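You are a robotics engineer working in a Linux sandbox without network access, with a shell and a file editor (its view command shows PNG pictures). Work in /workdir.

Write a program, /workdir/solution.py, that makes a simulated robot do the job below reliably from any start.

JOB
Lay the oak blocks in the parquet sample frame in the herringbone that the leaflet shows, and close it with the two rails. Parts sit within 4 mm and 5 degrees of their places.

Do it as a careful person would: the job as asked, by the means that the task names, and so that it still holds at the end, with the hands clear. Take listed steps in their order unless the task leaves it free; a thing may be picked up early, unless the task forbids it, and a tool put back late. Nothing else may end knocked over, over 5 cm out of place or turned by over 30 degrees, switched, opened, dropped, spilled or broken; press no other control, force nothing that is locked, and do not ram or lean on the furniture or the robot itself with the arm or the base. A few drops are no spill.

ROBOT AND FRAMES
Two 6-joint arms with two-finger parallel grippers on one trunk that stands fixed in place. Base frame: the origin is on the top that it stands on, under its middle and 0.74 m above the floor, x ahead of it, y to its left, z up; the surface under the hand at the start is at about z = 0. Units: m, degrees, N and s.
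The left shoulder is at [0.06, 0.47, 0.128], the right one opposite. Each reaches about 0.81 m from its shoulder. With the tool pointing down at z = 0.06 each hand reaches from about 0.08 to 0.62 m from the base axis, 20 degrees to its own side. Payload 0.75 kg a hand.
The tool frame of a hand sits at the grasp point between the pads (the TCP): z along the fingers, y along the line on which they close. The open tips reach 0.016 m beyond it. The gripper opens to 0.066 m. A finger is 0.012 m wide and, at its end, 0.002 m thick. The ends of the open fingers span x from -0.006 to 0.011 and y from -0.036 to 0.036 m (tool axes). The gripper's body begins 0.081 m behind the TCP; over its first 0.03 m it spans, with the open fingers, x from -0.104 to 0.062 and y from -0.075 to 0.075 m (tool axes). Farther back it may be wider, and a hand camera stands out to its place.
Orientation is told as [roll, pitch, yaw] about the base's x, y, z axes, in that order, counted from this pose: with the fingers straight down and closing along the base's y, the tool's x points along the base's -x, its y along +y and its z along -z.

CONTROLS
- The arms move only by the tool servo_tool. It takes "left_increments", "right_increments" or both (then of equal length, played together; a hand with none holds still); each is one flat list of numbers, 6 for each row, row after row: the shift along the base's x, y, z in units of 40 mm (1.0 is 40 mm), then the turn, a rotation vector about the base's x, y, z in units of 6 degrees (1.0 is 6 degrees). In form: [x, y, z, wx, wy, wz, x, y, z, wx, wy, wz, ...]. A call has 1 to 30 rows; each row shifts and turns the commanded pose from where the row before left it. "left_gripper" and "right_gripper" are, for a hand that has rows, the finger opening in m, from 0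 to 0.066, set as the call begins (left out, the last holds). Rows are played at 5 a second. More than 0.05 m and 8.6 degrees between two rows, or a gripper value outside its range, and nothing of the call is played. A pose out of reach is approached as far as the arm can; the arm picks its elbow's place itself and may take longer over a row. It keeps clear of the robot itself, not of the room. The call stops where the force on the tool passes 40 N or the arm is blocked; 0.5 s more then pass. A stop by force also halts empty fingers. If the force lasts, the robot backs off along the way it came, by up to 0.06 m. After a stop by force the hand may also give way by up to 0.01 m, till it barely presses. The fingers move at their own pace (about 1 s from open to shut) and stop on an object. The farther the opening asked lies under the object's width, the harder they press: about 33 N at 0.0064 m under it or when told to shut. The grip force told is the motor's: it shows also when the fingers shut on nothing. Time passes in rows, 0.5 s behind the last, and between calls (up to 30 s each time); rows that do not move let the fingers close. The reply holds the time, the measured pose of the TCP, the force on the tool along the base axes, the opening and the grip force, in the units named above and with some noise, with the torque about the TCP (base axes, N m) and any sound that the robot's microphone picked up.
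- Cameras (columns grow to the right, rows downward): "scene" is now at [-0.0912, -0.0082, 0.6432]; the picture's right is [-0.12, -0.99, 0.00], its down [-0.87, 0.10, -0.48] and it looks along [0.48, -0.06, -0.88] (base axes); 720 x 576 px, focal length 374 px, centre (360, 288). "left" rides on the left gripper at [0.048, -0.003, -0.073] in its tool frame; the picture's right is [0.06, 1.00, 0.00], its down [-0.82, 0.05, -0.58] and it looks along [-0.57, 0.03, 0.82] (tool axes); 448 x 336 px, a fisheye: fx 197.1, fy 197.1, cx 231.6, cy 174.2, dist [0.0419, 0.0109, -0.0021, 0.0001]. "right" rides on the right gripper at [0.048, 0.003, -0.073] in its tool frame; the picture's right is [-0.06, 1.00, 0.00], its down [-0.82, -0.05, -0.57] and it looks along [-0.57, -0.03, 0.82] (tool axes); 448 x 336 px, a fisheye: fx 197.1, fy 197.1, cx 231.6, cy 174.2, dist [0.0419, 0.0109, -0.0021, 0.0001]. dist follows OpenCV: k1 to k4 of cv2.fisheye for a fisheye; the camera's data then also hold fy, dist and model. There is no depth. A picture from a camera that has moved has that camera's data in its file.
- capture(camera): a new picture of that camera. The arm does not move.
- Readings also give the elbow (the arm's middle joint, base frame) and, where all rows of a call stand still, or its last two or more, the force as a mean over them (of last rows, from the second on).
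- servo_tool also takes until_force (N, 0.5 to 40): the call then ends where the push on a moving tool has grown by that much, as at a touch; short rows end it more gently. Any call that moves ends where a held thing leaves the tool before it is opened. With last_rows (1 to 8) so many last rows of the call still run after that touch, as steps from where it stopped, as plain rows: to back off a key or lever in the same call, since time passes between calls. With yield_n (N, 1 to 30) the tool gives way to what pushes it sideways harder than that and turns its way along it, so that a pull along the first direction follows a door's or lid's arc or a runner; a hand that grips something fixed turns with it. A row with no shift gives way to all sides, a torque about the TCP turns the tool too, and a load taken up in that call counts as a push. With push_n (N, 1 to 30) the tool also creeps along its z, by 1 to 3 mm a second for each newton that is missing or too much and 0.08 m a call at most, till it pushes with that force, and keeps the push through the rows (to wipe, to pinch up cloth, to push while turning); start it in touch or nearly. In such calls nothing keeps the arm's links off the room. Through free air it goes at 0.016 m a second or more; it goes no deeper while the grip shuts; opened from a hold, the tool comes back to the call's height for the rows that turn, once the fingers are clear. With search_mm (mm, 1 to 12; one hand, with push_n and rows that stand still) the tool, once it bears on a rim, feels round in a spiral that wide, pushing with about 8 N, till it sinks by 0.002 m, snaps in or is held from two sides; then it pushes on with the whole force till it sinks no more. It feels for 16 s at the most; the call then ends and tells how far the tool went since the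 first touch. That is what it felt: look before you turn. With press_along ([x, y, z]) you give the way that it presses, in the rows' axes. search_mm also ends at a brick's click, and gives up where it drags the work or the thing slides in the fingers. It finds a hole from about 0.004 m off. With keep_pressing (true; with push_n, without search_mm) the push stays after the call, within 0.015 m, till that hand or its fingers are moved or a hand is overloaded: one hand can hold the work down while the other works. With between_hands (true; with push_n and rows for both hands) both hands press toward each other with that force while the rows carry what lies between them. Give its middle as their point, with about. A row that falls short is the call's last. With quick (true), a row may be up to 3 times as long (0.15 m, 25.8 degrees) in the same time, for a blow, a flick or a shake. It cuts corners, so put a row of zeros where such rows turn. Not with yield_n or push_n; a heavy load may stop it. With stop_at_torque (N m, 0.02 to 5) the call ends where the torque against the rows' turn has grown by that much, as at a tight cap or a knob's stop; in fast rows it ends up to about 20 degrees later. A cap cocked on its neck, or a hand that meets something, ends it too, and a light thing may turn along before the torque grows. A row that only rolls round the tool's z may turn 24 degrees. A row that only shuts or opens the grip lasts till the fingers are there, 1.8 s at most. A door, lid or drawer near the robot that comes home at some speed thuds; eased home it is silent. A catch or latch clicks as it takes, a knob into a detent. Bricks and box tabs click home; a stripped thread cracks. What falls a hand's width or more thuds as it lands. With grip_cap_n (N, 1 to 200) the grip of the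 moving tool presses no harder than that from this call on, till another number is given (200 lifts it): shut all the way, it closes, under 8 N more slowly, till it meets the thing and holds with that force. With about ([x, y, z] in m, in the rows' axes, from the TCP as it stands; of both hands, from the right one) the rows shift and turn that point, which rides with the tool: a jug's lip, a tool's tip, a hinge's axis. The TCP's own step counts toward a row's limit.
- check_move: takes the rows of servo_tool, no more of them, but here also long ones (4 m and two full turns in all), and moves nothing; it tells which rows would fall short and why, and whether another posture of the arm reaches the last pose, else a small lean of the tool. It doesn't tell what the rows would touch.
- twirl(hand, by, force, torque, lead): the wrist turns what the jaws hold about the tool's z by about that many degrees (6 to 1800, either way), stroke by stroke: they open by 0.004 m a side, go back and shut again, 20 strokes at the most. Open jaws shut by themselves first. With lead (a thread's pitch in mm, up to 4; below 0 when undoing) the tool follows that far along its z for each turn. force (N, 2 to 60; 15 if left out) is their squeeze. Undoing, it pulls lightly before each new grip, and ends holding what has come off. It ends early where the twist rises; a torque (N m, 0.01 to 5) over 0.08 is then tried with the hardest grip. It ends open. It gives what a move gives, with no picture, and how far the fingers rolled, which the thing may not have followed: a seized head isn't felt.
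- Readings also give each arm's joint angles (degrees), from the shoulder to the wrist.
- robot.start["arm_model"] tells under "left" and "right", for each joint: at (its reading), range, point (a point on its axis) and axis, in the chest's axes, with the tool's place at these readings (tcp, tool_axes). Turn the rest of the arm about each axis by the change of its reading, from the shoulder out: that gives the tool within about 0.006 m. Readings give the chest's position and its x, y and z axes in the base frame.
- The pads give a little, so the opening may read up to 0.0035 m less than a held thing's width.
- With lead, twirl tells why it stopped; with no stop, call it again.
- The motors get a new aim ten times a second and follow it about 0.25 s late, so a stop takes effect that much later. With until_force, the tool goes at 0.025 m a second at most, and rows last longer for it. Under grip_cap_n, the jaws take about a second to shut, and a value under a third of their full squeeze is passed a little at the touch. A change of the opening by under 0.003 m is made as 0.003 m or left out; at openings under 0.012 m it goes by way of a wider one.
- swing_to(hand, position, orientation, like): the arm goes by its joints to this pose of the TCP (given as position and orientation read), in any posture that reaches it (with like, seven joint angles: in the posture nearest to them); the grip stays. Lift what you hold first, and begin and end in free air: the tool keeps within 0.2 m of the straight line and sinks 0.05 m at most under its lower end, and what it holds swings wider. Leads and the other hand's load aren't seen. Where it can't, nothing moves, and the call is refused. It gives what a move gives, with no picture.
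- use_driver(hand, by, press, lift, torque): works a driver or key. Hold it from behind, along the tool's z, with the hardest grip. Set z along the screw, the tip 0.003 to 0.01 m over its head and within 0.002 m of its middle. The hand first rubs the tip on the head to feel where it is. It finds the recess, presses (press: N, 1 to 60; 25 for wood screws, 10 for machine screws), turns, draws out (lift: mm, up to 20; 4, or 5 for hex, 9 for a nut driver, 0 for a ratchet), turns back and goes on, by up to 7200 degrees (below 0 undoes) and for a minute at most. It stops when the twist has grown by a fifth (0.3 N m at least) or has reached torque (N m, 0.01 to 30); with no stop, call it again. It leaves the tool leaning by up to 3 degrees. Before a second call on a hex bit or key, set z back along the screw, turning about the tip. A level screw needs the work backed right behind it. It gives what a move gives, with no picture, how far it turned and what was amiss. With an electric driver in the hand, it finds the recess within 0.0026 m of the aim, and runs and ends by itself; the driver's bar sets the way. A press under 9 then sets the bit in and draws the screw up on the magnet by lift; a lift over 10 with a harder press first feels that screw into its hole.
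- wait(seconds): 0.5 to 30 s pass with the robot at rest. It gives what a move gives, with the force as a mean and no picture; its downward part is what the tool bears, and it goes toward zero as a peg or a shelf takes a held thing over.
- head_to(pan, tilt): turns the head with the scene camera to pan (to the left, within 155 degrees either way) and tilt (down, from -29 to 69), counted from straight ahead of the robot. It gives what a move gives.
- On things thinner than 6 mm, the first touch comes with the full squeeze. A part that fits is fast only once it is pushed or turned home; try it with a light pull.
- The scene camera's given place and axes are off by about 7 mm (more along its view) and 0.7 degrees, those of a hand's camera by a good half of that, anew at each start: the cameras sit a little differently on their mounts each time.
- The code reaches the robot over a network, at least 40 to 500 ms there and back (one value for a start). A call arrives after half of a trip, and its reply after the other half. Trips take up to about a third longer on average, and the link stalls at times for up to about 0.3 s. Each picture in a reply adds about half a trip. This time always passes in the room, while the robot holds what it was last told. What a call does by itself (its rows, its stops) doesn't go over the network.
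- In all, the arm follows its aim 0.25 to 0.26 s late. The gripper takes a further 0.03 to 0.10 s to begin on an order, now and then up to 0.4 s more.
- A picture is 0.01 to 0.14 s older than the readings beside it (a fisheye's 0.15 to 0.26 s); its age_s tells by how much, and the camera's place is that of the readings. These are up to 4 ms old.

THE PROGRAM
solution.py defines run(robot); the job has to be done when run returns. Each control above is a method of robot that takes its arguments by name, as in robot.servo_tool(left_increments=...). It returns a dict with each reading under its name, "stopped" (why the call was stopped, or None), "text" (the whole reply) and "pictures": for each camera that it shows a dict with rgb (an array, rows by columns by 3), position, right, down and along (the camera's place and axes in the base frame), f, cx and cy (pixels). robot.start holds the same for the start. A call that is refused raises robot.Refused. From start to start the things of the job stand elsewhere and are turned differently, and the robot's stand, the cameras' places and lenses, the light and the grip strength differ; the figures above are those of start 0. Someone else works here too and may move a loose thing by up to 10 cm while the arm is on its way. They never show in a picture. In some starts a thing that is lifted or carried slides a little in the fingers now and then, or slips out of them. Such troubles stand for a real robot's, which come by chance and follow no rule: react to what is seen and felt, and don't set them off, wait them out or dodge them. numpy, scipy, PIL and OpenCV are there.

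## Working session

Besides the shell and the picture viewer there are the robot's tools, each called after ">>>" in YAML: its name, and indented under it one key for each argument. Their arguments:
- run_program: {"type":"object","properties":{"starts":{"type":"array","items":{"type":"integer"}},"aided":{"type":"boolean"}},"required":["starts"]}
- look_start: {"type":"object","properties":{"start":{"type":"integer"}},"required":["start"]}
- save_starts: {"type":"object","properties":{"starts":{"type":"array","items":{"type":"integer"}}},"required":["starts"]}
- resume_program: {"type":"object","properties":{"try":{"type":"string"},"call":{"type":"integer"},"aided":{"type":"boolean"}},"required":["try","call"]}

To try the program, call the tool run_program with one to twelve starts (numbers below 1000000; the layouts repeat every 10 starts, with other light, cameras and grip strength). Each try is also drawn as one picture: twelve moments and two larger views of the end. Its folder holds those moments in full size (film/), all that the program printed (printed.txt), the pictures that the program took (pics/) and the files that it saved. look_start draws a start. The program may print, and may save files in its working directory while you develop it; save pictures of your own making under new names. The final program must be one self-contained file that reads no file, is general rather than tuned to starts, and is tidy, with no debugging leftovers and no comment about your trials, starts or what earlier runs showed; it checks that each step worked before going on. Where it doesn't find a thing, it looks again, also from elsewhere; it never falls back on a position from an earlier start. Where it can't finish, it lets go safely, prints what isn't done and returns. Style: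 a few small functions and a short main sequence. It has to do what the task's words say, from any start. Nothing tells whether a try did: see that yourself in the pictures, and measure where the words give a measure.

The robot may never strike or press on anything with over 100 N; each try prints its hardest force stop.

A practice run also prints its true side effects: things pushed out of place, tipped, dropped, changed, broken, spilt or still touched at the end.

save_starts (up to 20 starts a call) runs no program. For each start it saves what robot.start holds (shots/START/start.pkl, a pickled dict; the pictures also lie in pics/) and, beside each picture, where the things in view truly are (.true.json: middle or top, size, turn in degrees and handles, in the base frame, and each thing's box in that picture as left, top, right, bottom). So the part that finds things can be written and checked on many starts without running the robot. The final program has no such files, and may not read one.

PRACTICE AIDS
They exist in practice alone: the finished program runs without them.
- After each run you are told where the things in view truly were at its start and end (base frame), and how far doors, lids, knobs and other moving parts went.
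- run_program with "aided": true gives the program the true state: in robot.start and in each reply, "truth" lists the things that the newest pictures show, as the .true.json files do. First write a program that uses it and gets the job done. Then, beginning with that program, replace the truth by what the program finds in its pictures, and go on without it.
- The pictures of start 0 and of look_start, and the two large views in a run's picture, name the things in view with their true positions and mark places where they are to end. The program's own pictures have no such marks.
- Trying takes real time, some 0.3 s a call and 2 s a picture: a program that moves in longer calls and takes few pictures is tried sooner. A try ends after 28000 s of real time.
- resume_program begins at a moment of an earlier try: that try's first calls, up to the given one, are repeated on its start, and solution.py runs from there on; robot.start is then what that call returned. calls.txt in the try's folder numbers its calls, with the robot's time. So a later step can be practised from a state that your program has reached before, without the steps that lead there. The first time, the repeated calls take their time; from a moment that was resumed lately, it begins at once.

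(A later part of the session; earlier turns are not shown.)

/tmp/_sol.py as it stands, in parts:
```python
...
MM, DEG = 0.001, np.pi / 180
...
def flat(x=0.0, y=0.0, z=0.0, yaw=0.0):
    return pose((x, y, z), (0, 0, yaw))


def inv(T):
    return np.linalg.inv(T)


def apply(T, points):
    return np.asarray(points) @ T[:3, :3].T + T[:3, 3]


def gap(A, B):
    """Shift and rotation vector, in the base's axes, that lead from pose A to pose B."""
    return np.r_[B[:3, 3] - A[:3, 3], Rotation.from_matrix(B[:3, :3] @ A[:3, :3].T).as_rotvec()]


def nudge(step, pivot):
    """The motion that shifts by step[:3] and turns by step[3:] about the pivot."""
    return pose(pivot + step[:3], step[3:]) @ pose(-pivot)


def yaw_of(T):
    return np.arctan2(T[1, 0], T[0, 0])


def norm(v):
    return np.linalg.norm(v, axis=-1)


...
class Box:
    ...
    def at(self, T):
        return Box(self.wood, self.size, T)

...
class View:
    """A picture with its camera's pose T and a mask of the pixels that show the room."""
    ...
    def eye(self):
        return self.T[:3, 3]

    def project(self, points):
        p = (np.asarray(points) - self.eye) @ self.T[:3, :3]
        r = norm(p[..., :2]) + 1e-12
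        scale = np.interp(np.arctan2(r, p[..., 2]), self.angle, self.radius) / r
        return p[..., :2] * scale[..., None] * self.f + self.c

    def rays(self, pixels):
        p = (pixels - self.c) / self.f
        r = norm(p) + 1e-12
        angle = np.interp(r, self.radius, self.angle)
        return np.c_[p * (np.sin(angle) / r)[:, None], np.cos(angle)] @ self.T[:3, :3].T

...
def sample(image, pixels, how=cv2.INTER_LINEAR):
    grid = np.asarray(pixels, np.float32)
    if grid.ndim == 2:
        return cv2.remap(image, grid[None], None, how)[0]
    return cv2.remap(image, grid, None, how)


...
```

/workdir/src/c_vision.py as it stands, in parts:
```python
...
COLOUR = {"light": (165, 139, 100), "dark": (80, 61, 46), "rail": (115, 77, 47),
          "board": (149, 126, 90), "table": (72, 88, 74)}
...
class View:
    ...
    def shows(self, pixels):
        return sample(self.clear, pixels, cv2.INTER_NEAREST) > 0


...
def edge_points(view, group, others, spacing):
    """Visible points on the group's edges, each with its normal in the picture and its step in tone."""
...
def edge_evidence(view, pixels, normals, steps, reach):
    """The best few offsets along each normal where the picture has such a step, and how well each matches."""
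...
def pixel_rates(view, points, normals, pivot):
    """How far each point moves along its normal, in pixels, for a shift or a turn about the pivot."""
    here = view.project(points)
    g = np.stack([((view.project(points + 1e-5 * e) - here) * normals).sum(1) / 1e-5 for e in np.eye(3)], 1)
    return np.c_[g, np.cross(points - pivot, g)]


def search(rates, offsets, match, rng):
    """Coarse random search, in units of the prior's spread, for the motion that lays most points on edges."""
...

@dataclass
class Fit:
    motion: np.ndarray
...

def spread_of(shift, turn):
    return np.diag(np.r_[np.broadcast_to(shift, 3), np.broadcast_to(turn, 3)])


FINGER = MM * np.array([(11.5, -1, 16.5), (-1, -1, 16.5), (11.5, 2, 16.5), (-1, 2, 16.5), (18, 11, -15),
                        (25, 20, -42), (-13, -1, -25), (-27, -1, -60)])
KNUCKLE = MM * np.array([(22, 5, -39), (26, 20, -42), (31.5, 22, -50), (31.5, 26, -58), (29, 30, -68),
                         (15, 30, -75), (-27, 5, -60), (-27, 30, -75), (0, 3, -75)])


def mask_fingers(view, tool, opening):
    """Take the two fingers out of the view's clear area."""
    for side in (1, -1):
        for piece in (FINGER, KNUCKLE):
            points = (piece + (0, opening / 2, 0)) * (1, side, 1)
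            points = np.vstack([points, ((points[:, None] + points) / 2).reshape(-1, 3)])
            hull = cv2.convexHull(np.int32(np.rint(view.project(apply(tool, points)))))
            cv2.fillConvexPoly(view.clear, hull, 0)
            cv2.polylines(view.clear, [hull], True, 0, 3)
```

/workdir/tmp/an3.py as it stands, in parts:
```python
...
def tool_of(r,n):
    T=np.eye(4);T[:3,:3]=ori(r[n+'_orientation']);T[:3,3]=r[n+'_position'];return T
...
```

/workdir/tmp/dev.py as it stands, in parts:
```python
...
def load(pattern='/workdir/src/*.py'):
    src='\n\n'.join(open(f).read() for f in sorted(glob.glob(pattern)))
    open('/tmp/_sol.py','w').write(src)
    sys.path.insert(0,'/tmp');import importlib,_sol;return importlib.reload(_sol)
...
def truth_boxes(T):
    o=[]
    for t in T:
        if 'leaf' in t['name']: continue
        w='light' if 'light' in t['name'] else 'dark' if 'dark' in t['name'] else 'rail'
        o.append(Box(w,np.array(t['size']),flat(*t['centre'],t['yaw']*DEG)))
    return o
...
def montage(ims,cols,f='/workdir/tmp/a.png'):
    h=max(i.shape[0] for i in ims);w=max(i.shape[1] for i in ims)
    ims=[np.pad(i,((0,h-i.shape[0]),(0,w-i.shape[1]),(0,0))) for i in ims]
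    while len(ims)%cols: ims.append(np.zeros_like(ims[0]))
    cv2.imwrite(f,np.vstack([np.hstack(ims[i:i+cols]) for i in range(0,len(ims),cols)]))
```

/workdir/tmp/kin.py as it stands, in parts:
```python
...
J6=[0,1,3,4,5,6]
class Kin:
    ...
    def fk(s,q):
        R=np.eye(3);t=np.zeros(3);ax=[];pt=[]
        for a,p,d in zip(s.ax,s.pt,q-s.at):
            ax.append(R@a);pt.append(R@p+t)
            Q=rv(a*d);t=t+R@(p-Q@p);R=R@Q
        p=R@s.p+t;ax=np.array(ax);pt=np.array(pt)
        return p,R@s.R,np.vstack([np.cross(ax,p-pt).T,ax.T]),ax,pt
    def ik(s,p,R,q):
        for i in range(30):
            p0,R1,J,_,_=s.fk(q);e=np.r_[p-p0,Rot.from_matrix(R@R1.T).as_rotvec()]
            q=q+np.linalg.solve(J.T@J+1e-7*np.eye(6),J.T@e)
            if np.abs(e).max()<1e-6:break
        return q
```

View /workdir/tmp/a.png

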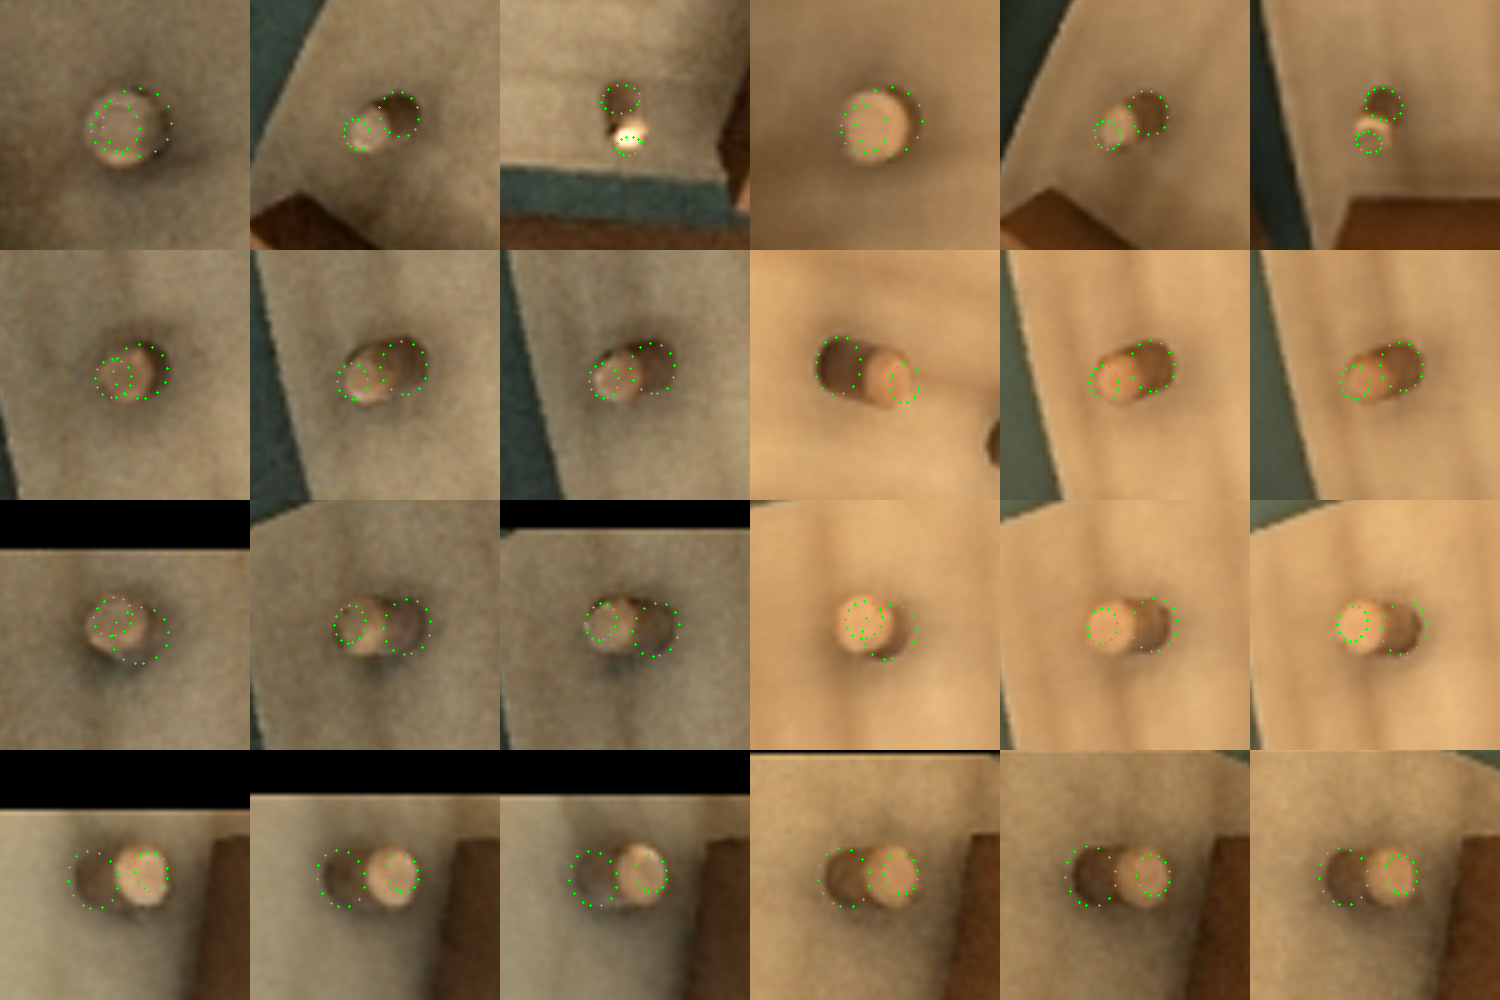

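```bash
cd /workdir
cat > tmp/an6.py <<'E'
import sys; sys.path.insert(0,'tmp')
from dev import *
from kin import Kin,J6,ori
from an3 import tool_of
from scipy.optimize import least_squares
U=np.r_[[MM]*3,[DEG]*3]
for run in('004_start4','004_start1'):
    views,meta,F,B=pickle.load(open(f'tmp/{run}b.pkl','rb'));st=pickle.load(open(f'runs/{run}/log.pkl','rb'))[0][1]
    for n in('right','left'):
        K=Kin(st,n);D=[]
        for v,m in zip(views[1:],meta[1:]):
            if m[0]!=n:continue
            tool=tool_of(m[1],n);q=K.ik(tool[:3,3],tool[:3,:3],np.radians(m[1][n+'_joint angles'])[J6]);_,_,J,ax,pt=K.fk(q)
            e=gap(tool,v.T@inv(m[2])@tool);R=tool[:3,:3];cam=m[2][:3,3]
            Mt=np.zeros((6,6));Mt[:3,:3]=R;Mt[3:,3:]=R;Mt[:3,3:]=np.cross(R.T,tool[:3,3]-cam).T
            # gravity torque with point masses
            ms=[(0.7,(pt[1]+pt[2])/2,1),(0.5,pt[2],1),(0.5,pt[3],2),(0.4,pt[4],3),(0.6,pt[5],4)]
            tau=np.array([sum(mm*np.cross(c-pt[j],[0,0,-9.81])@ax[j] for mm,c,k in ms if k>=j) for j in range(6)])
            Bs=np.eye(6);Bs[:3,3:]=np.cross(np.eye(3),tool[:3,3]-pt[1]).T
            D.append((e,J,Mt,tau,Bs,q,m[3],tool))
        def fit(parts,show=False):
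            A=[];b=[]
            for e,J,Mt,tau,Bs,q,tag,tool in D:
                cols={'j':J*2*DEG,'m':Mt*np.r_[[3*MM]*3,[.4*DEG]*3],'g':(J*tau)[:,1:5]*.3*DEG,'b':Bs*np.r_[[3*MM]*3,[.5*DEG]*3],'s':np.c_[J*np.sin(q),J*np.cos(q)]*.5*DEG}
                w=1/U/np.r_[[.4]*3,[.12]*3];A.append(np.hstack([cols[p] for p in parts])*w[:,None]);b.append(e*w)
            A=np.vstack(A);b=np.concatenate(b);x=np.linalg.solve(A.T@A+np.eye(A.shape[1]),A.T@b);r=(b-A@x).reshape(-1,6)*np.r_[[.4]*3,[.12]*3]
            print(run,n,parts,r.std(0),'joints',x[:6]*2,'mount',x[6:9]*3,x[9:12]*.4,x[12:16]*.3 if 'g' in parts else '')
            if show:
                for d,rr in zip(D,r):print(d[6].ljust(5),rr,np.degrees(d[5]).round(1))
        fit('jm');fit('jmg');fit('jmgb');fit('jmgbs',run=='004_start4' and n=='left')
E
python3 tmp/an6.py
```

```text
004_start4 right jm [0.31 0.69 0.37 0.06 0.08 0.06] joints [-0.43  0.61 -1.01 -0.55  2.35 -0.16] mount [-2.97  1.48  4.14] [ 0.18  0.06 -0.06] 
004_start4 right jmg [0.31 0.68 0.36 0.06 0.09 0.06] joints [-0.44  0.72 -0.85 -0.54  2.33 -0.16] mount [-2.93  1.44  3.84] [ 0.17  0.04 -0.06] [-0.01 -0.04  0.11  0.1 ]
004_start4 right jmgb [0.3  0.47 0.26 0.06 0.07 0.06] joints [-0.09  0.32  0.81 -0.41  1.98  0.09] mount [-2.58  1.56  2.61] [ 0.15  0.05 -0.02] [ 0.01 -0.32  0.03  0.08]
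004_start4 right jmgbs [0.3  0.3  0.22 0.05 0.08 0.05] joints [-0.39 -0.12 -0.38 -0.35  1.94  0.2 ] mount [-2.53  1.7   3.34] [ 0.15  0.02 -0.01] [0.07 0.01 0.03 0.03]
004_start4 left jm [0.57 0.42 0.31 0.09 0.09 0.06] joints [ 0.76  0.38 -0.45 -2.13  0.18 -1.05] mount [-4.24 -5.28  1.82] [-0.26 -0.25  0.11] 
004_start4 left jmg [0.49 0.35 0.3  0.08 0.1  0.06] joints [ 0.75  0.52  1.51 -2.09  0.19 -1.05] mount [-4.2  -5.1   1.49] [-0.25 -0.3   0.12] [-0.01 -0.54 -0.01  0.15]
004_start4 left jmgb [0.29 0.33 0.25 0.05 0.08 0.06] joints [ 0.53  0.02  0.35 -2.24  0.47 -1.19] mount [-4.39 -4.49  2.09] [-0.15 -0.33  0.12] [-0.01 -0.26  0.01  0.09]
004_start4 left jmgbs [0.26 0.23 0.24 0.05 0.08 0.06] joints [ 0.42 -0.57 -0.86 -2.05  0.49 -1.13] mount [-4.47 -4.55  2.75] [-0.14 -0.36  0.12] [0.05 0.01 0.02 0.05]
      [ 0.17  0.12 -0.1  -0.   -0.05  0.03] [ 35.1 -10.4 116.9  -0.1  74.   35.1]
      [-0.3  -0.23 -0.05  0.01 -0.08 -0.06] [60.  23.4 72.4 -0.3 84.6 59.9]
      [ 0.02 -0.1   0.23 -0.01 -0.01  0.01] [59.9 25.8 79.3 -0.3 74.9 59.7]
step  [-0.49  0.2  -0.01 -0.   -0.02 -0.02] [58.8 27.1 78.6 -0.3 74.8 59. ]
step  [ 0.35  0.09 -0.08 -0.03 -0.01  0.04] [59.6 27.1 79.6 -0.3 74.4 59.6]
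step  [ 0.27 -0.02 -0.02 -0.   -0.01  0.03] [60.7 26.7 81.1 -0.4 73.7 60.8]
step  [-0.61  0.54 -0.88  0.09  0.01 -0.04] [59.9 26.7 80.3 -0.4 74.2 60. ]
step  [-0.23 -0.1   0.09  0.   -0.04 -0.02] [59.4 26.1 81.8 -0.3 73.5 59.4]
step  [0.17 0.27 0.02 0.01 0.08 0.03] [59.6 26.1 80.2 -0.4 74.1 59.7]
step  [ 0.51  0.48  0.11 -0.    0.08  0.07] [60.4 27.7 77.6 -0.4 75.  60.4]
step  [-0.01 -0.32 -0.18  0.01  0.05  0.04] [59.9 27.4 79.7 -0.4 74.4 59.9]
step  [ 0.09  0.09 -0.18  0.02  0.07  0.04] [59.9 27.1 79.1 -0.4 75.7 59.9]
step  [ 0.03 -0.21  0.01 -0.01 -0.04  0.01] [59.9 27.1 79.5 -0.4 74.6 59.9]
step  [ 0.44 -0.44  0.38  0.05  0.14  0.07] [59.8 27.  80.5 -0.4 72.8 59.9]
step  [ 0.13  0.05 -0.1  -0.04 -0.04  0.02] [59.8 27.  80.  -0.4 74.2 59.9]
yaw   [ 0.02 -0.15 -0.15  0.02 -0.01 -0.09] [59.8 26.9 79.9 -0.4 74.3 62.7]
yaw   [ 0.08  0.15  0.09 -0.01 -0.02  0.07] [59.7 26.9 79.8 -0.4 74.3 59.8]
yaw   [ 0.23 -0.13  0.    0.05  0.09  0.06] [59.8 26.9 79.8 -0.4 74.2 57.4]
yaw   [ 0.08  0.26  0.01  0.08  0.09 -0.18] [59.8 26.9 79.8 -0.3 74.5 59.4]
grip  [0.1  0.1  0.05 0.01 0.04 0.04] [59.8 26.8 79.8 -0.3 74.2 59.9]
grip  [-0.2  -0.02  0.02 -0.02  0.02 -0.01] [59.8 26.9 79.7 -0.4 74.5 59.9]
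grip  [-0.27 -0.23 -0.08 -0.03 -0.04 -0.04] [59.8 26.8 79.7 -0.3 74.3 59.9]
grip  [-0.1  -0.31 -0.08 -0.   -0.01 -0.01] [59.8 26.8 79.8 -0.4 74.4 59.9]
      [-0.06 -0.04  0.05 -0.02 -0.04 -0.07] [ 56.9  29.5  72.8  -0.6  78.8 101.6]
      [ 0.07  0.04  0.53  0.01  0.04 -0.01] [ 56.9  29.7  72.3  -0.8  79.5 146.5]
      [-0.19 -0.2   0.51  0.04 -0.    0.02] [ 68.1  34.3  70.6  -0.5  76.9 158. ]
      [ 0.11 -0.19  0.42 -0.02 -0.04 -0.01] [ 51.1  29.7  80.   -0.5  72.7 141.5]
      [ 0.22 -0.16 -0.15  0.04  0.05  0.01] [56.6 29.5 73.5 -0.5 78.2 57.1]
      [-0.46  0.   -0.21 -0.02  0.05  0.07] [ 56.5  29.5  73.3   0.3  78.1 -23.6]
      [ 0.36  0.06 -0.16 -0.01  0.05  0.  ] [59.4 26.5 79.7 -5.5 83.7 60.1]
      [-0.2  -0.01 -0.06  0.04 -0.13  0.06] [51.9 26.5 80.  11.  83.7 50. ]
      [-0.45 -0.22 -0.01  0.09 -0.32  0.02] [ 32.4   5.4 109.4   0.   66.3  32.8]
      [ 0.06  0.48 -0.06 -0.16  0.05 -0.17] [  8.5   2.4 112.6   0.1  65.6   8.6]
      [ 0.1  -0.04 -0.02  0.06  0.05 -0.02] [ 15.  -25.5 139.6   0.1  65.8  15. ]
      [-0.06  0.17  0.05 -0.11  0.01 -0.01] [ 50.8 -21.4 137.   -0.3  64.9  50.8]
004_start1 right jm [0.39 0.93 0.37 0.16 0.12 0.11] joints [-0.61 -0.21 -0.23  1.27  0.42 -1.93] mount [2.2  2.75 2.21] [ 0.5  -0.15 -0.03] 
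004_start1 right jmg [0.43 0.9  0.35 0.16 0.12 0.11] joints [-0.61 -0.22  0.79  1.28  0.47 -1.94] mount [2.22 2.68 2.36] [ 0.5  -0.17 -0.02] [ 0.   -0.29  0.06  0.03]
004_start1 right jmgb [0.33 0.56 0.23 0.08 0.1  0.1 ] joints [-0.46 -0.99  0.64  0.77  0.92 -1.6 ] mount [2.48 3.22 1.16] [ 0.52 -0.32 -0.09] [ 0.04 -0.4  -0.1   0.1 ]
004_start1 right jmgbs [0.32 0.34 0.19 0.06 0.1  0.08] joints [-0.93 -1.6  -0.8   0.8   0.94 -1.6 ] mount [2.55 3.39 1.56] [ 0.52 -0.35 -0.1 ] [ 0.13 -0.   -0.03  0.04]
004_start1 left jm [0.84 0.7  0.36 0.08 0.09 0.07] joints [ 1.08  0.42  0.44 -1.98 -1.89 -0.4 ] mount [ 0.02  4.06 -0.56] [-0.1   0.04 -0.01] 
004_start1 left jmg [0.76 0.68 0.35 0.1  0.09 0.06] joints [ 1.1  -0.03  2.28 -2.   -1.6  -0.38] mount [-0.09  4.08  1.11] [-0.09  0.07 -0.02] [ 0.05 -0.55 -0.2   0.07]
004_start1 left jmgb [0.27 0.29 0.17 0.05 0.08 0.05] joints [ 0.41  0.21 -0.13 -1.94 -0.7  -1.06] mount [-0.71  4.81  4.33] [-0.    0.05 -0.02] [-0.01 -0.2  -0.07  0.01]
004_start1 left jmgbs [0.23 0.18 0.16 0.04 0.08 0.05] joints [ 0.21  0.03 -1.16 -1.81 -0.53 -0.98] mount [-0.76  4.76  4.64] [-0.01  0.02 -0.02] [ 0.04  0.03 -0.01 -0.03]
```

```bash
cd /workdir
cat > tmp/tips.py <<'E'
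import sys; sys.path.insert(0,'tmp')
from dev import *
from an3 import tool_of
def tips(v,tool,opening):
    out=[]
    for side in(1,-1):
        g=v.project(apply(tool,[0.0105,side*opening/2,0.015]))
        x,y=np.meshgrid(np.arange(-24,24,.25),np.arange(-24,24,.25));px=np.stack([x,y],-1)+g
        patch=cv2.GaussianBlur(sample(v.rgb,px).mean(2),(0,0),1.5)
        lo,hi=np.percentile(patch,[5,70]);n,lab,stats,_=cv2.connectedComponentsWithStats(np.uint8(patch<(lo+hi)/2))
        m=lab==1+stats[1:,4].argmax();sc=-side*0.6*x[m]-0.8*y[m];k=sc>sc.max()-0.3
        out.append((px[m][k].mean(0),hi-lo,g))
    return out
def tri(v,tool,opening,o):
    A=0;b=0
    for side,(p,_,_) in zip((1,-1),o):
        d=v.rays(p[None])[0]@tool[:3,:3];e=apply(inv(tool),v.eye)-[0,side*opening/2,0];M=np.eye(3)-np.outer(d,d);A=A+M;b=b+M@e
    return np.linalg.solve(A,b)*1000
for run in('004_start4','004_start1'):
    for l in pickle.load(open(f'runs/{run}/log.pkl','rb')):
        if l[0]=='cap' and l[5]=='grip' and l[2][l[1]+'_grip_width']>.01:
            v=View(l[3]);t=tool_of(l[2],l[1]);g=l[2][l[1]+'_grip_width'];print(run,l[1],g,tri(v,t,g,tips(v,t,g)))
R=[]
for i in range(20):
    d=pickle.load(open(f'shots/{i}/start.pkl','rb'))
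    for n in('left','right'):
        v=View(d['pictures'][n]);t=tool_of(d,n);o=tips(v,t,.066);r=tri(v,t,.066,o);R.append(r)
R=np.array(R);print(R.round(1).tolist());print(np.median(R,0),R.std(0))
E
python3 tmp/tips.py
```

```text
004_start4 right 0.042 [10.44 -0.28 12.22]
004_start4 right 0.022 [11.3  -0.19  9.85]
004_start4 right 0.0661 [10.31 -0.31 12.33]
004_start4 left 0.042 [13.79  4.01 12.43]
004_start4 left 0.022 [14.23  4.04 10.79]
004_start4 left 0.0661 [13.34  4.58 12.97]
004_start1 right 0.042 [ 7.33 -1.22 12.8 ]
004_start1 right 0.0221 [ 7.81 -1.24 12.01]
004_start1 right 0.0661 [ 7.72 -1.22 12.85]
004_start1 left 0.042 [10.19 -4.37  9.96]
004_start1 left 0.0221 [10.66 -4.31  9.17]
004_start1 left 0.0661 [ 9.47 -4.51 10.69]
[[6.2, 1.5, 23.1], [-10.4, 3.1, 42.2], [9.9, -4.9, 10.6], [7.6, -1.3, 12.2], [19.1, 1.7, 7.7], [10.5, 2.0, 16.1], [9.4, 2.4, 13.3], [-15.5, -2.1, 65.5], [13.2, 4.5, 13.4], [10.7, -0.4, 11.5], [16.7, 3.7, 13.0], [3.3, 4.3, 25.6], [9.4, 0.7, 21.6], [16.3, -1.9, 15.3], [5.9, 3.9, 17.1], [14.2, -1.6, 26.7], [17.0, -5.2, 9.4], [-5.1, 6.9, 26.2], [18.8, -1.6, 4.3], [-0.2, 6.8, 26.6], [10.6, 1.6, 12.1], [5.3, 0.5, 21.1], [14.0, -2.2, 11.8], [5.5, -2.0, 19.5], [19.8, -4.6, 0.9], [10.0, 3.2, 10.9], [10.9, 4.1, 15.2], [-14.4, -1.2, 66.1], [6.2, 2.4, 17.0], [4.3, 2.1, 18.4], [13.2, 0.3, 17.6], [15.6, -2.9, 17.1], [2.8, -0.9, 17.8], [12.6, -0.6, 11.2], [10.6, -0.4, 11.2], [3.3, -0.6, 23.6], [16.6, -4.8, 12.4], [9.9, -3.5, 11.4], [17.3, 0.1, 8.2], [16.5, 0.9, 15.8]]
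[10.24  0.18 15.52] [ 8.39  3.02 13.01]
```

```bash
cd /workdir; cat > src/b_plan.py <<'E'
# ---------------------------------------------------------------- the sample, in the frame's own axes
# The origin lies on the table under the corner between the two fixed walls; the field is at -x, -y.

CELL, THICK, FLOOR, RAIL = 42 * MM, 20 * MM, 12 * MM, 22 * MM
PEGS = MM * np.array([(-24.5, -306), (-144.5, -306), (-180, -299.5), (-180, -17.5)])
PEG_RADIUS, PEG_HEIGHT = 4 * MM, 14 * MM


def slab(wood, x0, x1, y0, y1, z0, z1):
    """The box between these bounds in mm, with its own x along its longer side."""
    dx, dy, dz = (x1 - x0) * MM, (y1 - y0) * MM, (z1 - z0) * MM
    T = flat((x0 + x1) / 2 * MM, (y0 + y1) / 2 * MM, (z0 + z1) / 2 * MM, np.pi / 2 if dy > dx else 0)
    return Box(wood, np.array([max(dx, dy), min(dx, dy), dz]), T)


def block(wood, row, column, rows, columns):
    return slab(wood, -42 * (row + rows), -42 * row, -42 * (column + columns), -42 * column, 12, 32)


FRAME = [slab("board", -203, 26, -329, 26, 0, 12), slab("rail", 0, 22, -317, 22, 12, 32),
         slab("rail", -191, 0, 0, 22, 12, 32)]
BLOCKS = [block("dark", 0, 0, 3, 1), block("dark", 0, 1, 2, 1),
          block("dark", 0, 2, 1, 1), block("light", 0, 3, 1, 3),
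          block("light", 1, 2, 1, 3), block("light", 2, 1, 1, 3),
          block("light", 3, 0, 1, 3), block("dark", 3, 3, 1, 1),
          block("dark", 2, 4, 2, 1), block("dark", 1, 5, 3, 1),
          block("dark", 0, 6, 3, 1), block("light", 3, 6, 1, 1)]
RAILS = [slab("rail", -168.5, -0.5, -317, -295, 12, 32), slab("rail", -191, -169, -316.5, -0.5, 12, 32)]
PLACES = BLOCKS + RAILS


def alike(a, b):
    return a.wood == b.wood and np.allclose(a.size, b.size)


def name_of(box):
    if box.wood == "rail":
        return "long rail" if box.size[0] > 0.2 else "short rail"
    return f"{('square', 'short', 'long')[round(box.size[0] / CELL) - 1]} {box.wood} block"


def same_poses(box):
    """The poses in which the box fills the same space with the same face up."""
    turns = 4 if np.isclose(box.size[0], box.size[1]) else 2
    return [box.T @ flat(yaw=2 * np.pi * k / turns) for k in range(turns)]


def misfit(part, place):
    """How far the part's worst corner lies from the place's."""
    return norm(part.corners()[:, None] - place.corners()).min(1).max()
E
python3 - <<'E'
import re
s=open('/workdir/src/c_vision.py').read()
a=s.index('@dataclass\nclass Fit:')
s=s[:a]+'''def spread_of(shift, turn):
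    """Columns for the likely shifts along and turns about the three axes; those that are zero are left out."""
    sizes = np.r_[np.broadcast_to(shift, 3), np.broadcast_to(turn, 3)]
    return np.diag(sizes)[:, sizes > 0]


def sliding(shift, turn):
    return spread_of((shift, shift, 0), (0, 0, turn))


class Freedom:
    """A way in which some boxes, or a view, may be off: the spread's columns are shifts and turns about a pivot."""

    def __init__(self, things, spread, pivot=None):
        self.things, self.spread = things, spread
        self.pivot = (things[0].T[:3, 3] if pivot is None else pivot).copy()
        self.homes = [thing.T for thing in things]
        self.step, self.covariance = np.zeros(6), spread @ spread.T

    def set(self, step):
        self.step = step
        for thing, home in zip(self.things, self.homes):
            thing.T = nudge(step, self.pivot) @ home

    def rates(self, view, points, normals, owners):
        moved = np.array([owner in self.things for owner in owners]) * 1.0 - (view in self.things)
        return moved[:, None] * pixel_rates(view, points, normals, self.pivot + self.step[:3]) @ self.spread


def fit_edges(view, boxes, others, freedoms, reach=0):
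    """Use the freedoms to lay the boxes' edges on the picture's; the others only hide things.

    With a reach (pixels), the first freedom is searched that widely first. Gives for each box how many of
    its visible edge points were found, and how many there are.
    """
    rng, tally = np.random.default_rng(0), {box: (0, 0) for box in boxes}
    ends = np.cumsum([0] + [f.spread.shape[1] for f in freedoms])
    z = np.zeros(ends[-1])
    for width in [reach] * (2 if reach > 20 else 1 if reach > 6 else 0) + [6, 4]:
        points, normals, steps, index = edge_points(view, boxes, others, 8 if width > 6 else 4)
        if len(points) < 6:
            break
        offsets, match = edge_evidence(view, view.project(points), normals, steps, width)
        rates = np.hstack([f.rates(view, points, normals, [boxes[k] for k in index]) for f in freedoms])
        offsets = offsets + (rates @ z)[:, None]
        if width > 6:
            z[:ends[1]] = search(rates[:, :ends[1]], offsets - (rates[:, ends[1]:] @ z[ends[1]:])[:, None], match, rng)
        for sigma in (2.5, 2.0, 1.5, 1.0, 0.7, 0.7) if width > 4 else (1.0, 0.7, 0.6, 0.6, 0.6):
            near = match * np.exp(-((offsets - (rates @ z)[:, None]) / sigma) ** 2 / 2)
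            total = near.sum(1) + 1e-9
            weighted = rates.T * total / (total + 0.15) / (2 * sigma ** 2)
            covariance = np.linalg.inv(weighted @ rates + np.eye(len(z)))
            z = covariance @ weighted @ ((near * offsets).sum(1) / total)
        for f, a, b in zip(freedoms, ends, ends[1:]):
            f.set(f.spread @ z[a:b])
            f.covariance = f.spread @ covariance[a:b, a:b] @ f.spread.T
        found = ((match > 0.12) & (np.abs(offsets - (rates @ z)[:, None]) < 1.2)).any(1)
        tally = {box: (found[index == k].sum(), (index == k).sum()) for k, box in enumerate(boxes)}
    return tally


def support(tally, *boxes):
    """The share of these boxes' edge points, or of all, that lie on an edge of the picture."""
    found, total = np.sum([tally[box] for box in boxes or tally], 0)
    return found / max(total, 12)


TIP = MM * np.array([8.5, 0.5, 16])
FINGER = MM * np.array([(9.5, -0.5, 16.5), (-2, -0.5, 16.5), (9.5, 1.5, 16.5), (-2, 1.5, 16.5), (16, 10.5, -12),
                        (23, 20, -39), (-14, 0, -22), (-26, 5, -57)])
KNUCKLE = MM * np.array([(18, 5, -36), (24, 20, -39), (29.5, 23, -47), (29.5, 27, -55), (27, 31, -65),
                         (13, 31, -72), (-26, 6, -57), (-28, 31, -72), (0, 5, -72)])


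def mask_fingers(view, tool, opening):
    """Take the two fingers out of the view's clear area."""
    for side in (1, -1):
        for piece in (FINGER, KNUCKLE):
            points = (piece + (0, opening / 2, 0)) * (1, side, 1)
            points = ((points[:, None] + points) / 2).reshape(-1, 3)
            hull = cv2.convexHull(np.int32(np.rint(view.project(apply(tool, points)))))
            cv2.fillConvexPoly(view.clear, hull, 0)
            cv2.polylines(view.clear, [hull], True, 0, 2)


def find_fingertip(view, guess, side):
    """The pixel of a dark fingertip's corner against the light board, or None."""
    x, y = np.meshgrid(np.arange(-26, 26, 0.25), np.arange(-26, 26, 0.25))
    pixels = np.stack([x, y], -1) + guess
    patch = cv2.GaussianBlur(sample(view.rgb, pixels).mean(2), (0, 0), 1.5)
    dark, light = np.percentile(patch, [1, 75])
    count, labels, stats, _ = cv2.connectedComponentsWithStats(np.uint8(patch < (dark + light) / 2))
    if count < 2 or light < 1.8 * dark:
        return None
    finger = labels == 1 + stats[1:, cv2.CC_STAT_AREA].argmax()
    outward = -side * 0.6 * x[finger] - 0.8 * y[finger]
    corner = pixels[finger][outward > outward.max() - 0.3].mean(0)
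    return corner if np.abs(corner - guess).max() < 24 else None
'''
open('/workdir/src/c_vision.py','w').write(s)
E
cat > src/d_survey.py <<'E'
# ---------------------------------------------------------------- finding things in a picture

GRID = 2 * MM
GRID_X, GRID_Y = np.arange(0.0, 0.72, GRID), np.arange(-0.72, 0.72, GRID)


def ramp(value, low, high):
    return np.clip((value - low) / (high - low), 0, 1)


def from_above(view, height):
    """The pixel that shows each cell of the grid at this height."""
    x, y = np.meshgrid(GRID_X, GRID_Y, indexing="ij")
    return view.project(np.stack([x, y, np.full_like(x, height)], -1))


def colour_maps(view):
    """For each wood, and for the table, how much each pixel looks like it."""
    rgb = cv2.GaussianBlur(view.rgb, (0, 0), 0.6) + 2
    pixels = from_above(view, 0)[40:260, 110:-110].reshape(-1, 2)[::7]
    seen = sample(rgb, pixels)[view.shows(pixels)]
    green = seen[seen[:, 1] > 1.05 * seen[:, 0]]
    if len(green) > 100:
        rgb = rgb * np.float32(COLOUR["table"] / np.median(green, 0))
    level, red, warm = rgb.mean(2), np.log(rgb[..., 0] / rgb[..., 1]), np.log(rgb[..., 0] / rgb[..., 2])
    wood = ramp(red, 0.02, 0.12) * ramp(level, 25, 40)
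    light, orange = ramp(level, 80, 100), ramp(warm, 0.66, 0.8)
    maps = {"light": wood * light * (1 - orange) * ramp(warm, 0.3, 0.42), "dark": wood * (1 - light) * (1 - orange),
            "rail": wood * orange, "table": ramp(red, 0.0, -0.1)}
    return {name: np.float32(value * view.clear) for name, value in maps.items()}


def best_rectangles(inside, outside, size, count):
    """The likeliest x, y, yaw of a rectangle that is full of the first map and rimmed by the second."""
    length, width = np.rint(size[:2] / GRID).astype(int)
    rows, columns = np.nonzero(inside > 0.5)
    if not len(rows):
        return []
    centre = np.array([columns.min() + columns.max(), rows.min() + rows.max()]) / 2
    side = int(np.hypot(np.ptp(rows), np.ptp(columns))) + 30
    layers, found = np.dstack([inside, outside]), []
    for yaw in np.arange(0, 90 if length == width else 180, min(10, 250 / length)):
        M = cv2.getRotationMatrix2D(tuple(centre), -yaw, 1) + [[0, 0, side / 2 - centre[0]], [0, 0, side / 2 - centre[1]]]
        turned = cv2.warpAffine(layers, M, (side, side))

        def total(layer, rim):
            return cv2.boxFilter(turned[..., layer], -1, ((width + rim) | 1, (length + rim) | 1), normalize=False)

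        rim = (total(1, 8) - total(1, 2)) / (6 * (length + width + 10))
        score = total(0, -2) / ((length - 1) * (width - 1)) * (0.3 + rim)
        for _ in range(count):
            _, best, _, spot = cv2.minMaxLoc(score)
            cv2.circle(score, spot, int(width), 0, -1)
            column, row = cv2.invertAffineTransform(M) @ (*spot, 1)
            found.append((best, GRID_X[0] + row * GRID, GRID_Y[0] + column * GRID, yaw * DEG))
    kept = []
    for best, x, y, yaw in sorted(found, reverse=True):
        if best > 0.25 and all(np.hypot(x - k[0], y - k[1]) > 0.02 for k in kept):
            kept.append((x, y, yaw))
    return kept[:count]


def outline(view, boxes, grow):
    """A mask of the pixels that the boxes cover."""
    mask = np.zeros(view.clear.shape, np.uint8)
    for box in boxes:
        corners = box.corners()
        points = view.project(((corners[:, None] + corners) / 2).reshape(-1, 3))
        cv2.fillConvexPoly(mask, cv2.convexHull(np.int32(np.rint(points))), 1)
    return cv2.dilate(mask, np.ones((2 * grow + 1,) * 2, np.uint8)) > 0


def find_frame(view, maps):
    """The frame's pose, or None."""
    above = from_above(view, FLOOR)
    wood, table = sample(maps["light"] + maps["dark"] + maps["rail"], above), sample(maps["table"], above)
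    best = (0.6, None)
    for x, y, yaw in best_rectangles(wood, table, FRAME[0].size, 2):
        for T in same_poses(FRAME[0].at(flat(x, y, FLOOR / 2, yaw))):
            boxes = [box.at(T @ inv(FRAME[0].T) @ box.T) for box in FRAME]
            score = support(fit_edges(view, boxes, [], [Freedom(boxes, sliding(12 * MM, 2 * DEG))], 14))
            if score > best[0]:
                best = (score, boxes[0].T @ inv(FRAME[0].T))
    return best[1]


def find_on_table(view, maps, kinds, known):
    """Parts of these kinds that lie flat on the table, apart from the known boxes."""
    above, found = from_above(view, THICK), []
    bulky = cv2.morphologyEx(np.uint8(sample(maps["table"], above) < 0.5), cv2.MORPH_OPEN,
                             cv2.getStructuringElement(cv2.MORPH_ELLIPSE, (61, 61)))
    kinds = sorted(kinds, key=lambda box: (("light", "rail", "dark").index(box.wood), -box.size[0]))
    while kinds:
        kind, wanted = kinds[0], sum(alike(kinds[0], other) for other in kinds)
        kinds = kinds[wanted:]
        own = sample(maps[kind.wood] * ~outline(view, known + found, 1), above) * (1 - bulky)
        rim = (1 - sample(maps[kind.wood], above) + sample(maps["table"], above)) / 2
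        tried = []
        for x, y, yaw in best_rectangles(np.float32(own), rim, kind.size, wanted + 1):
            box = kind.at(flat(x, y, THICK / 2, yaw))
            tally = fit_edges(view, [box], known + found, [Freedom([box], sliding(4 * MM, 5 * DEG))], 7)
            tried.append((support(tally), box))
        for score, box in sorted(tried, key=lambda t: -t[0]):
            if wanted and score > 0.7 and all(norm(box.centre - b.centre) > 0.02 for b in found):
                found.append(box)
                wanted -= 1
    return found
E
cat > tmp/t_survey.py <<'E'
import sys; sys.path.insert(0,'tmp')
from dev import *
import json,time
ims=[]
for i in map(int,sys.argv[1:]):
    d=pickle.load(open(f'shots/{i}/start.pkl','rb'));TB=truth_boxes(json.load(open(f'shots/{i}/pics/000_scene.true.json'))['things'])
    t=time.time();v=View(d['pictures']['scene']);maps=colour_maps(v);F=find_frame(v,maps);t1=time.time()-t
    if F is None: print(i,'no frame');continue
    fb=[b.at(F@b.T) for b in FRAME];parts=find_on_table(v,maps,PLACES,fb)
    for k in range(2):
        tl=fit_edges(v,fb+parts,[],[Freedom([v],spread_of((0,0,7*MM),(.7*DEG,.7*DEG,0))),Freedom(fb,sliding(.01,DEG))]+[Freedom([p],sliding(.01,2*DEG)) for p in parts])
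    t2=time.time()-t
    # rigid 2d align to truth
    pr=[(p,min([b for b in TB if alike(b,p)],key=lambda b:norm(b.centre-p.centre))) for p in parts]
    A=np.array([p.centre[0]+1j*p.centre[1] for p,b in pr]);Bt=np.array([b.centre[0]+1j*b.centre[1] for p,b in pr]);r=((Bt-Bt.mean())*np.conj(A-A.mean())).sum();r/=abs(r)
    e=np.abs((A-A.mean())*r+Bt.mean()-Bt);F=fb[0].T@inv(FRAME[0].T);f=(F[0,3]+1j*F[1,3]-A.mean())*r+Bt.mean()
    print(i,len(parts),'err max %.1f med %.1f'%(e.max()*1e3,np.median(e)*1e3),'shift %.1f rot %.2f'%(abs(A.mean()-Bt.mean())*1e3,np.angle(r)/DEG),'frame',np.round(f*1000,1),'%.1f'%((yaw_of(F)+np.angle(r))/DEG),'minsup %.2f'%min(support(tl,p) for p in parts),'t %.1f %.1f'%(t1,t2),[name_of(b) for b in TB if all(b is not q for p,q in pr)])
E
python3 tmp/t_survey.py $(seq 0 19)
```

```text
0 13 err max 3.6 med 2.1 shift 7.2 rot -0.47 frame (404.5+57.4j) 0.1 minsup 0.98 t 3.5 8.4 ['long light block']
1 14 err max 2.1 med 1.2 shift 8.8 rot 0.05 frame (404.6+157.2j) 0.0 minsup 0.89 t 3.6 11.0 []
2 13 err max 2.7 med 1.5 shift 2.7 rot -1.01 frame (404.3+157.6j) 0.0 minsup 0.96 t 3.6 11.1 ['long light block']
3 13 err max 3.3 med 2.2 shift 5.6 rot 0.01 frame (404.2+57.3j) 0.1 minsup 0.98 t 3.2 7.7 ['long light block']
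4 14 err max 2.3 med 1.6 shift 4.5 rot -0.25 frame (404.3+157.4j) 0.1 minsup 0.93 t 3.5 11.3 []
5 14 err max 3.1 med 1.4 shift 6.1 rot 0.20 frame (404.2+157.2j) 0.1 minsup 0.93 t 3.6 11.3 []
6 13 err max 2.0 med 1.3 shift 3.0 rot 0.25 frame (404.5+157j) 0.1 minsup 0.91 t 3.8 11.5 ['long light block']
7 13 err max 3.3 med 2.3 shift 3.4 rot 0.25 frame (404.2+156.9j) 0.0 minsup 0.95 t 3.5 7.4 ['long light block']
8 10 err max 105.4 med 15.2 shift 11.5 rot 4.45 frame (417.3+171.6j) 4.0 minsup 0.78 t 2.8 7.6 ['square dark block', 'long light block', 'long dark block', 'long dark block']
9 no frame
10 12 err max 4.2 med 2.7 shift 11.5 rot 0.15 frame (404.5+56.4j) 0.1 minsup 0.91 t 3.2 6.8 ['square dark block', 'long light block']
11 12 err max 2.8 med 1.9 shift 3.5 rot 0.74 frame (404.5+157j) 0.0 minsup 0.86 t 3.2 7.3 ['square dark block', 'long light block']
12 13 err max 2.0 med 1.0 shift 9.3 rot 0.42 frame (404.2+157.8j) 0.0 minsup 0.98 t 3.3 10.2 ['long light block']
13 13 err max 2.7 med 1.3 shift 10.0 rot -0.08 frame (404.5+56.3j) 0.1 minsup 0.96 t 3.6 11.6 ['long light block']
14 14 err max 3.6 med 2.2 shift 1.7 rot -0.40 frame (404.6+157.8j) -0.0 minsup 0.97 t 3.6 11.3 []
15 14 err max 2.3 med 1.6 shift 7.3 rot 0.46 frame (404.4+157.2j) -0.0 minsup 0.92 t 3.7 11.5 []
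16 13 err max 1.7 med 1.4 shift 1.8 rot 0.02 frame (404.5+157.5j) 0.1 minsup 0.87 t 3.4 9.1 ['long light block']
17 13 err max 3.2 med 1.6 shift 7.4 rot -0.17 frame (404.3+158.4j) -0.0 minsup 0.97 t 3.6 10.2 ['square dark block']
18 no frame
19 13 err max 3.3 med 2.2 shift 11.8 rot 0.24 frame (404.4+156.8j) 0.0 minsup 0.96 t 2.9 9.3 ['long light block']
```

```bash
cd /workdir; cat > tmp/t_maps.py <<'E'
import sys; sys.path.insert(0,'tmp')
from dev import *
ims=[]
for i in map(int,sys.argv[1:]):
    d=pickle.load(open(f'shots/{i}/start.pkl','rb'));v=View(d['pictures']['scene']);m=colour_maps(v);ab=from_above(v,THICK)
    ims.append(sample(v.rgb,ab)[::-1,::-1,::-1].astype(np.uint8))
    im=np.dstack([sample(m['dark'],ab),sample(m['light'],ab),sample(m['rail'],ab)])*255+sample(m['table'],ab)[...,None]*60
    ims.append(im.clip(0,255)[::-1,::-1].astype(np.uint8))
montage(ims,2)
E
python3 tmp/t_maps.py 2 6 9; python3 -m cProfile -s tottime tmp/t_survey.py 4 | head -20
```

```text
4 14 err max 2.3 med 1.6 shift 4.5 rot -0.25 frame (404.3+157.4j) 0.1 minsup 0.93 t 3.8 11.6 []
         731162 function calls (716469 primitive calls) in 12.256 seconds

   Ordered by: internal time

   ncalls  tottime  percall  cumtime  percall filename:lineno(function)
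      445    3.844    0.009    3.844    0.009 {warpAffine}
     1335    3.461    0.003    3.461    0.003 {boxFilter}
        8    1.769    0.221   10.570    1.321 _sol.py:412(best_rectangles)
     1160    1.401    0.001    1.401    0.001 {minMaxLoc}
    14675    0.143    0.000    0.143    0.000 {method 'reduce' of 'numpy.ufunc' objects}
       25    0.128    0.005    0.211    0.008 _sol.py:262(search)
      861    0.085    0.000    0.163    0.000 _sol.py:177(project)
      237    0.077    0.000    0.131    0.001 _sol.py:76(cast)
      421    0.057    0.000    0.057    0.000 {remap}
     7553    0.056    0.000    0.108    0.000 _linalg.py:2623(norm)
      363    0.047    0.000    0.047    0.000 {built-in method marshal.loads}
       27    0.043    0.002    0.780    0.029 _sol.py:309(fit_edges)
    64/61    0.043    0.001    0.048    0.001 {built-in method _imp.create_dynamic}
       79    0.038    0.000    0.282    0.004 _sol.py:208(edge_points)
```

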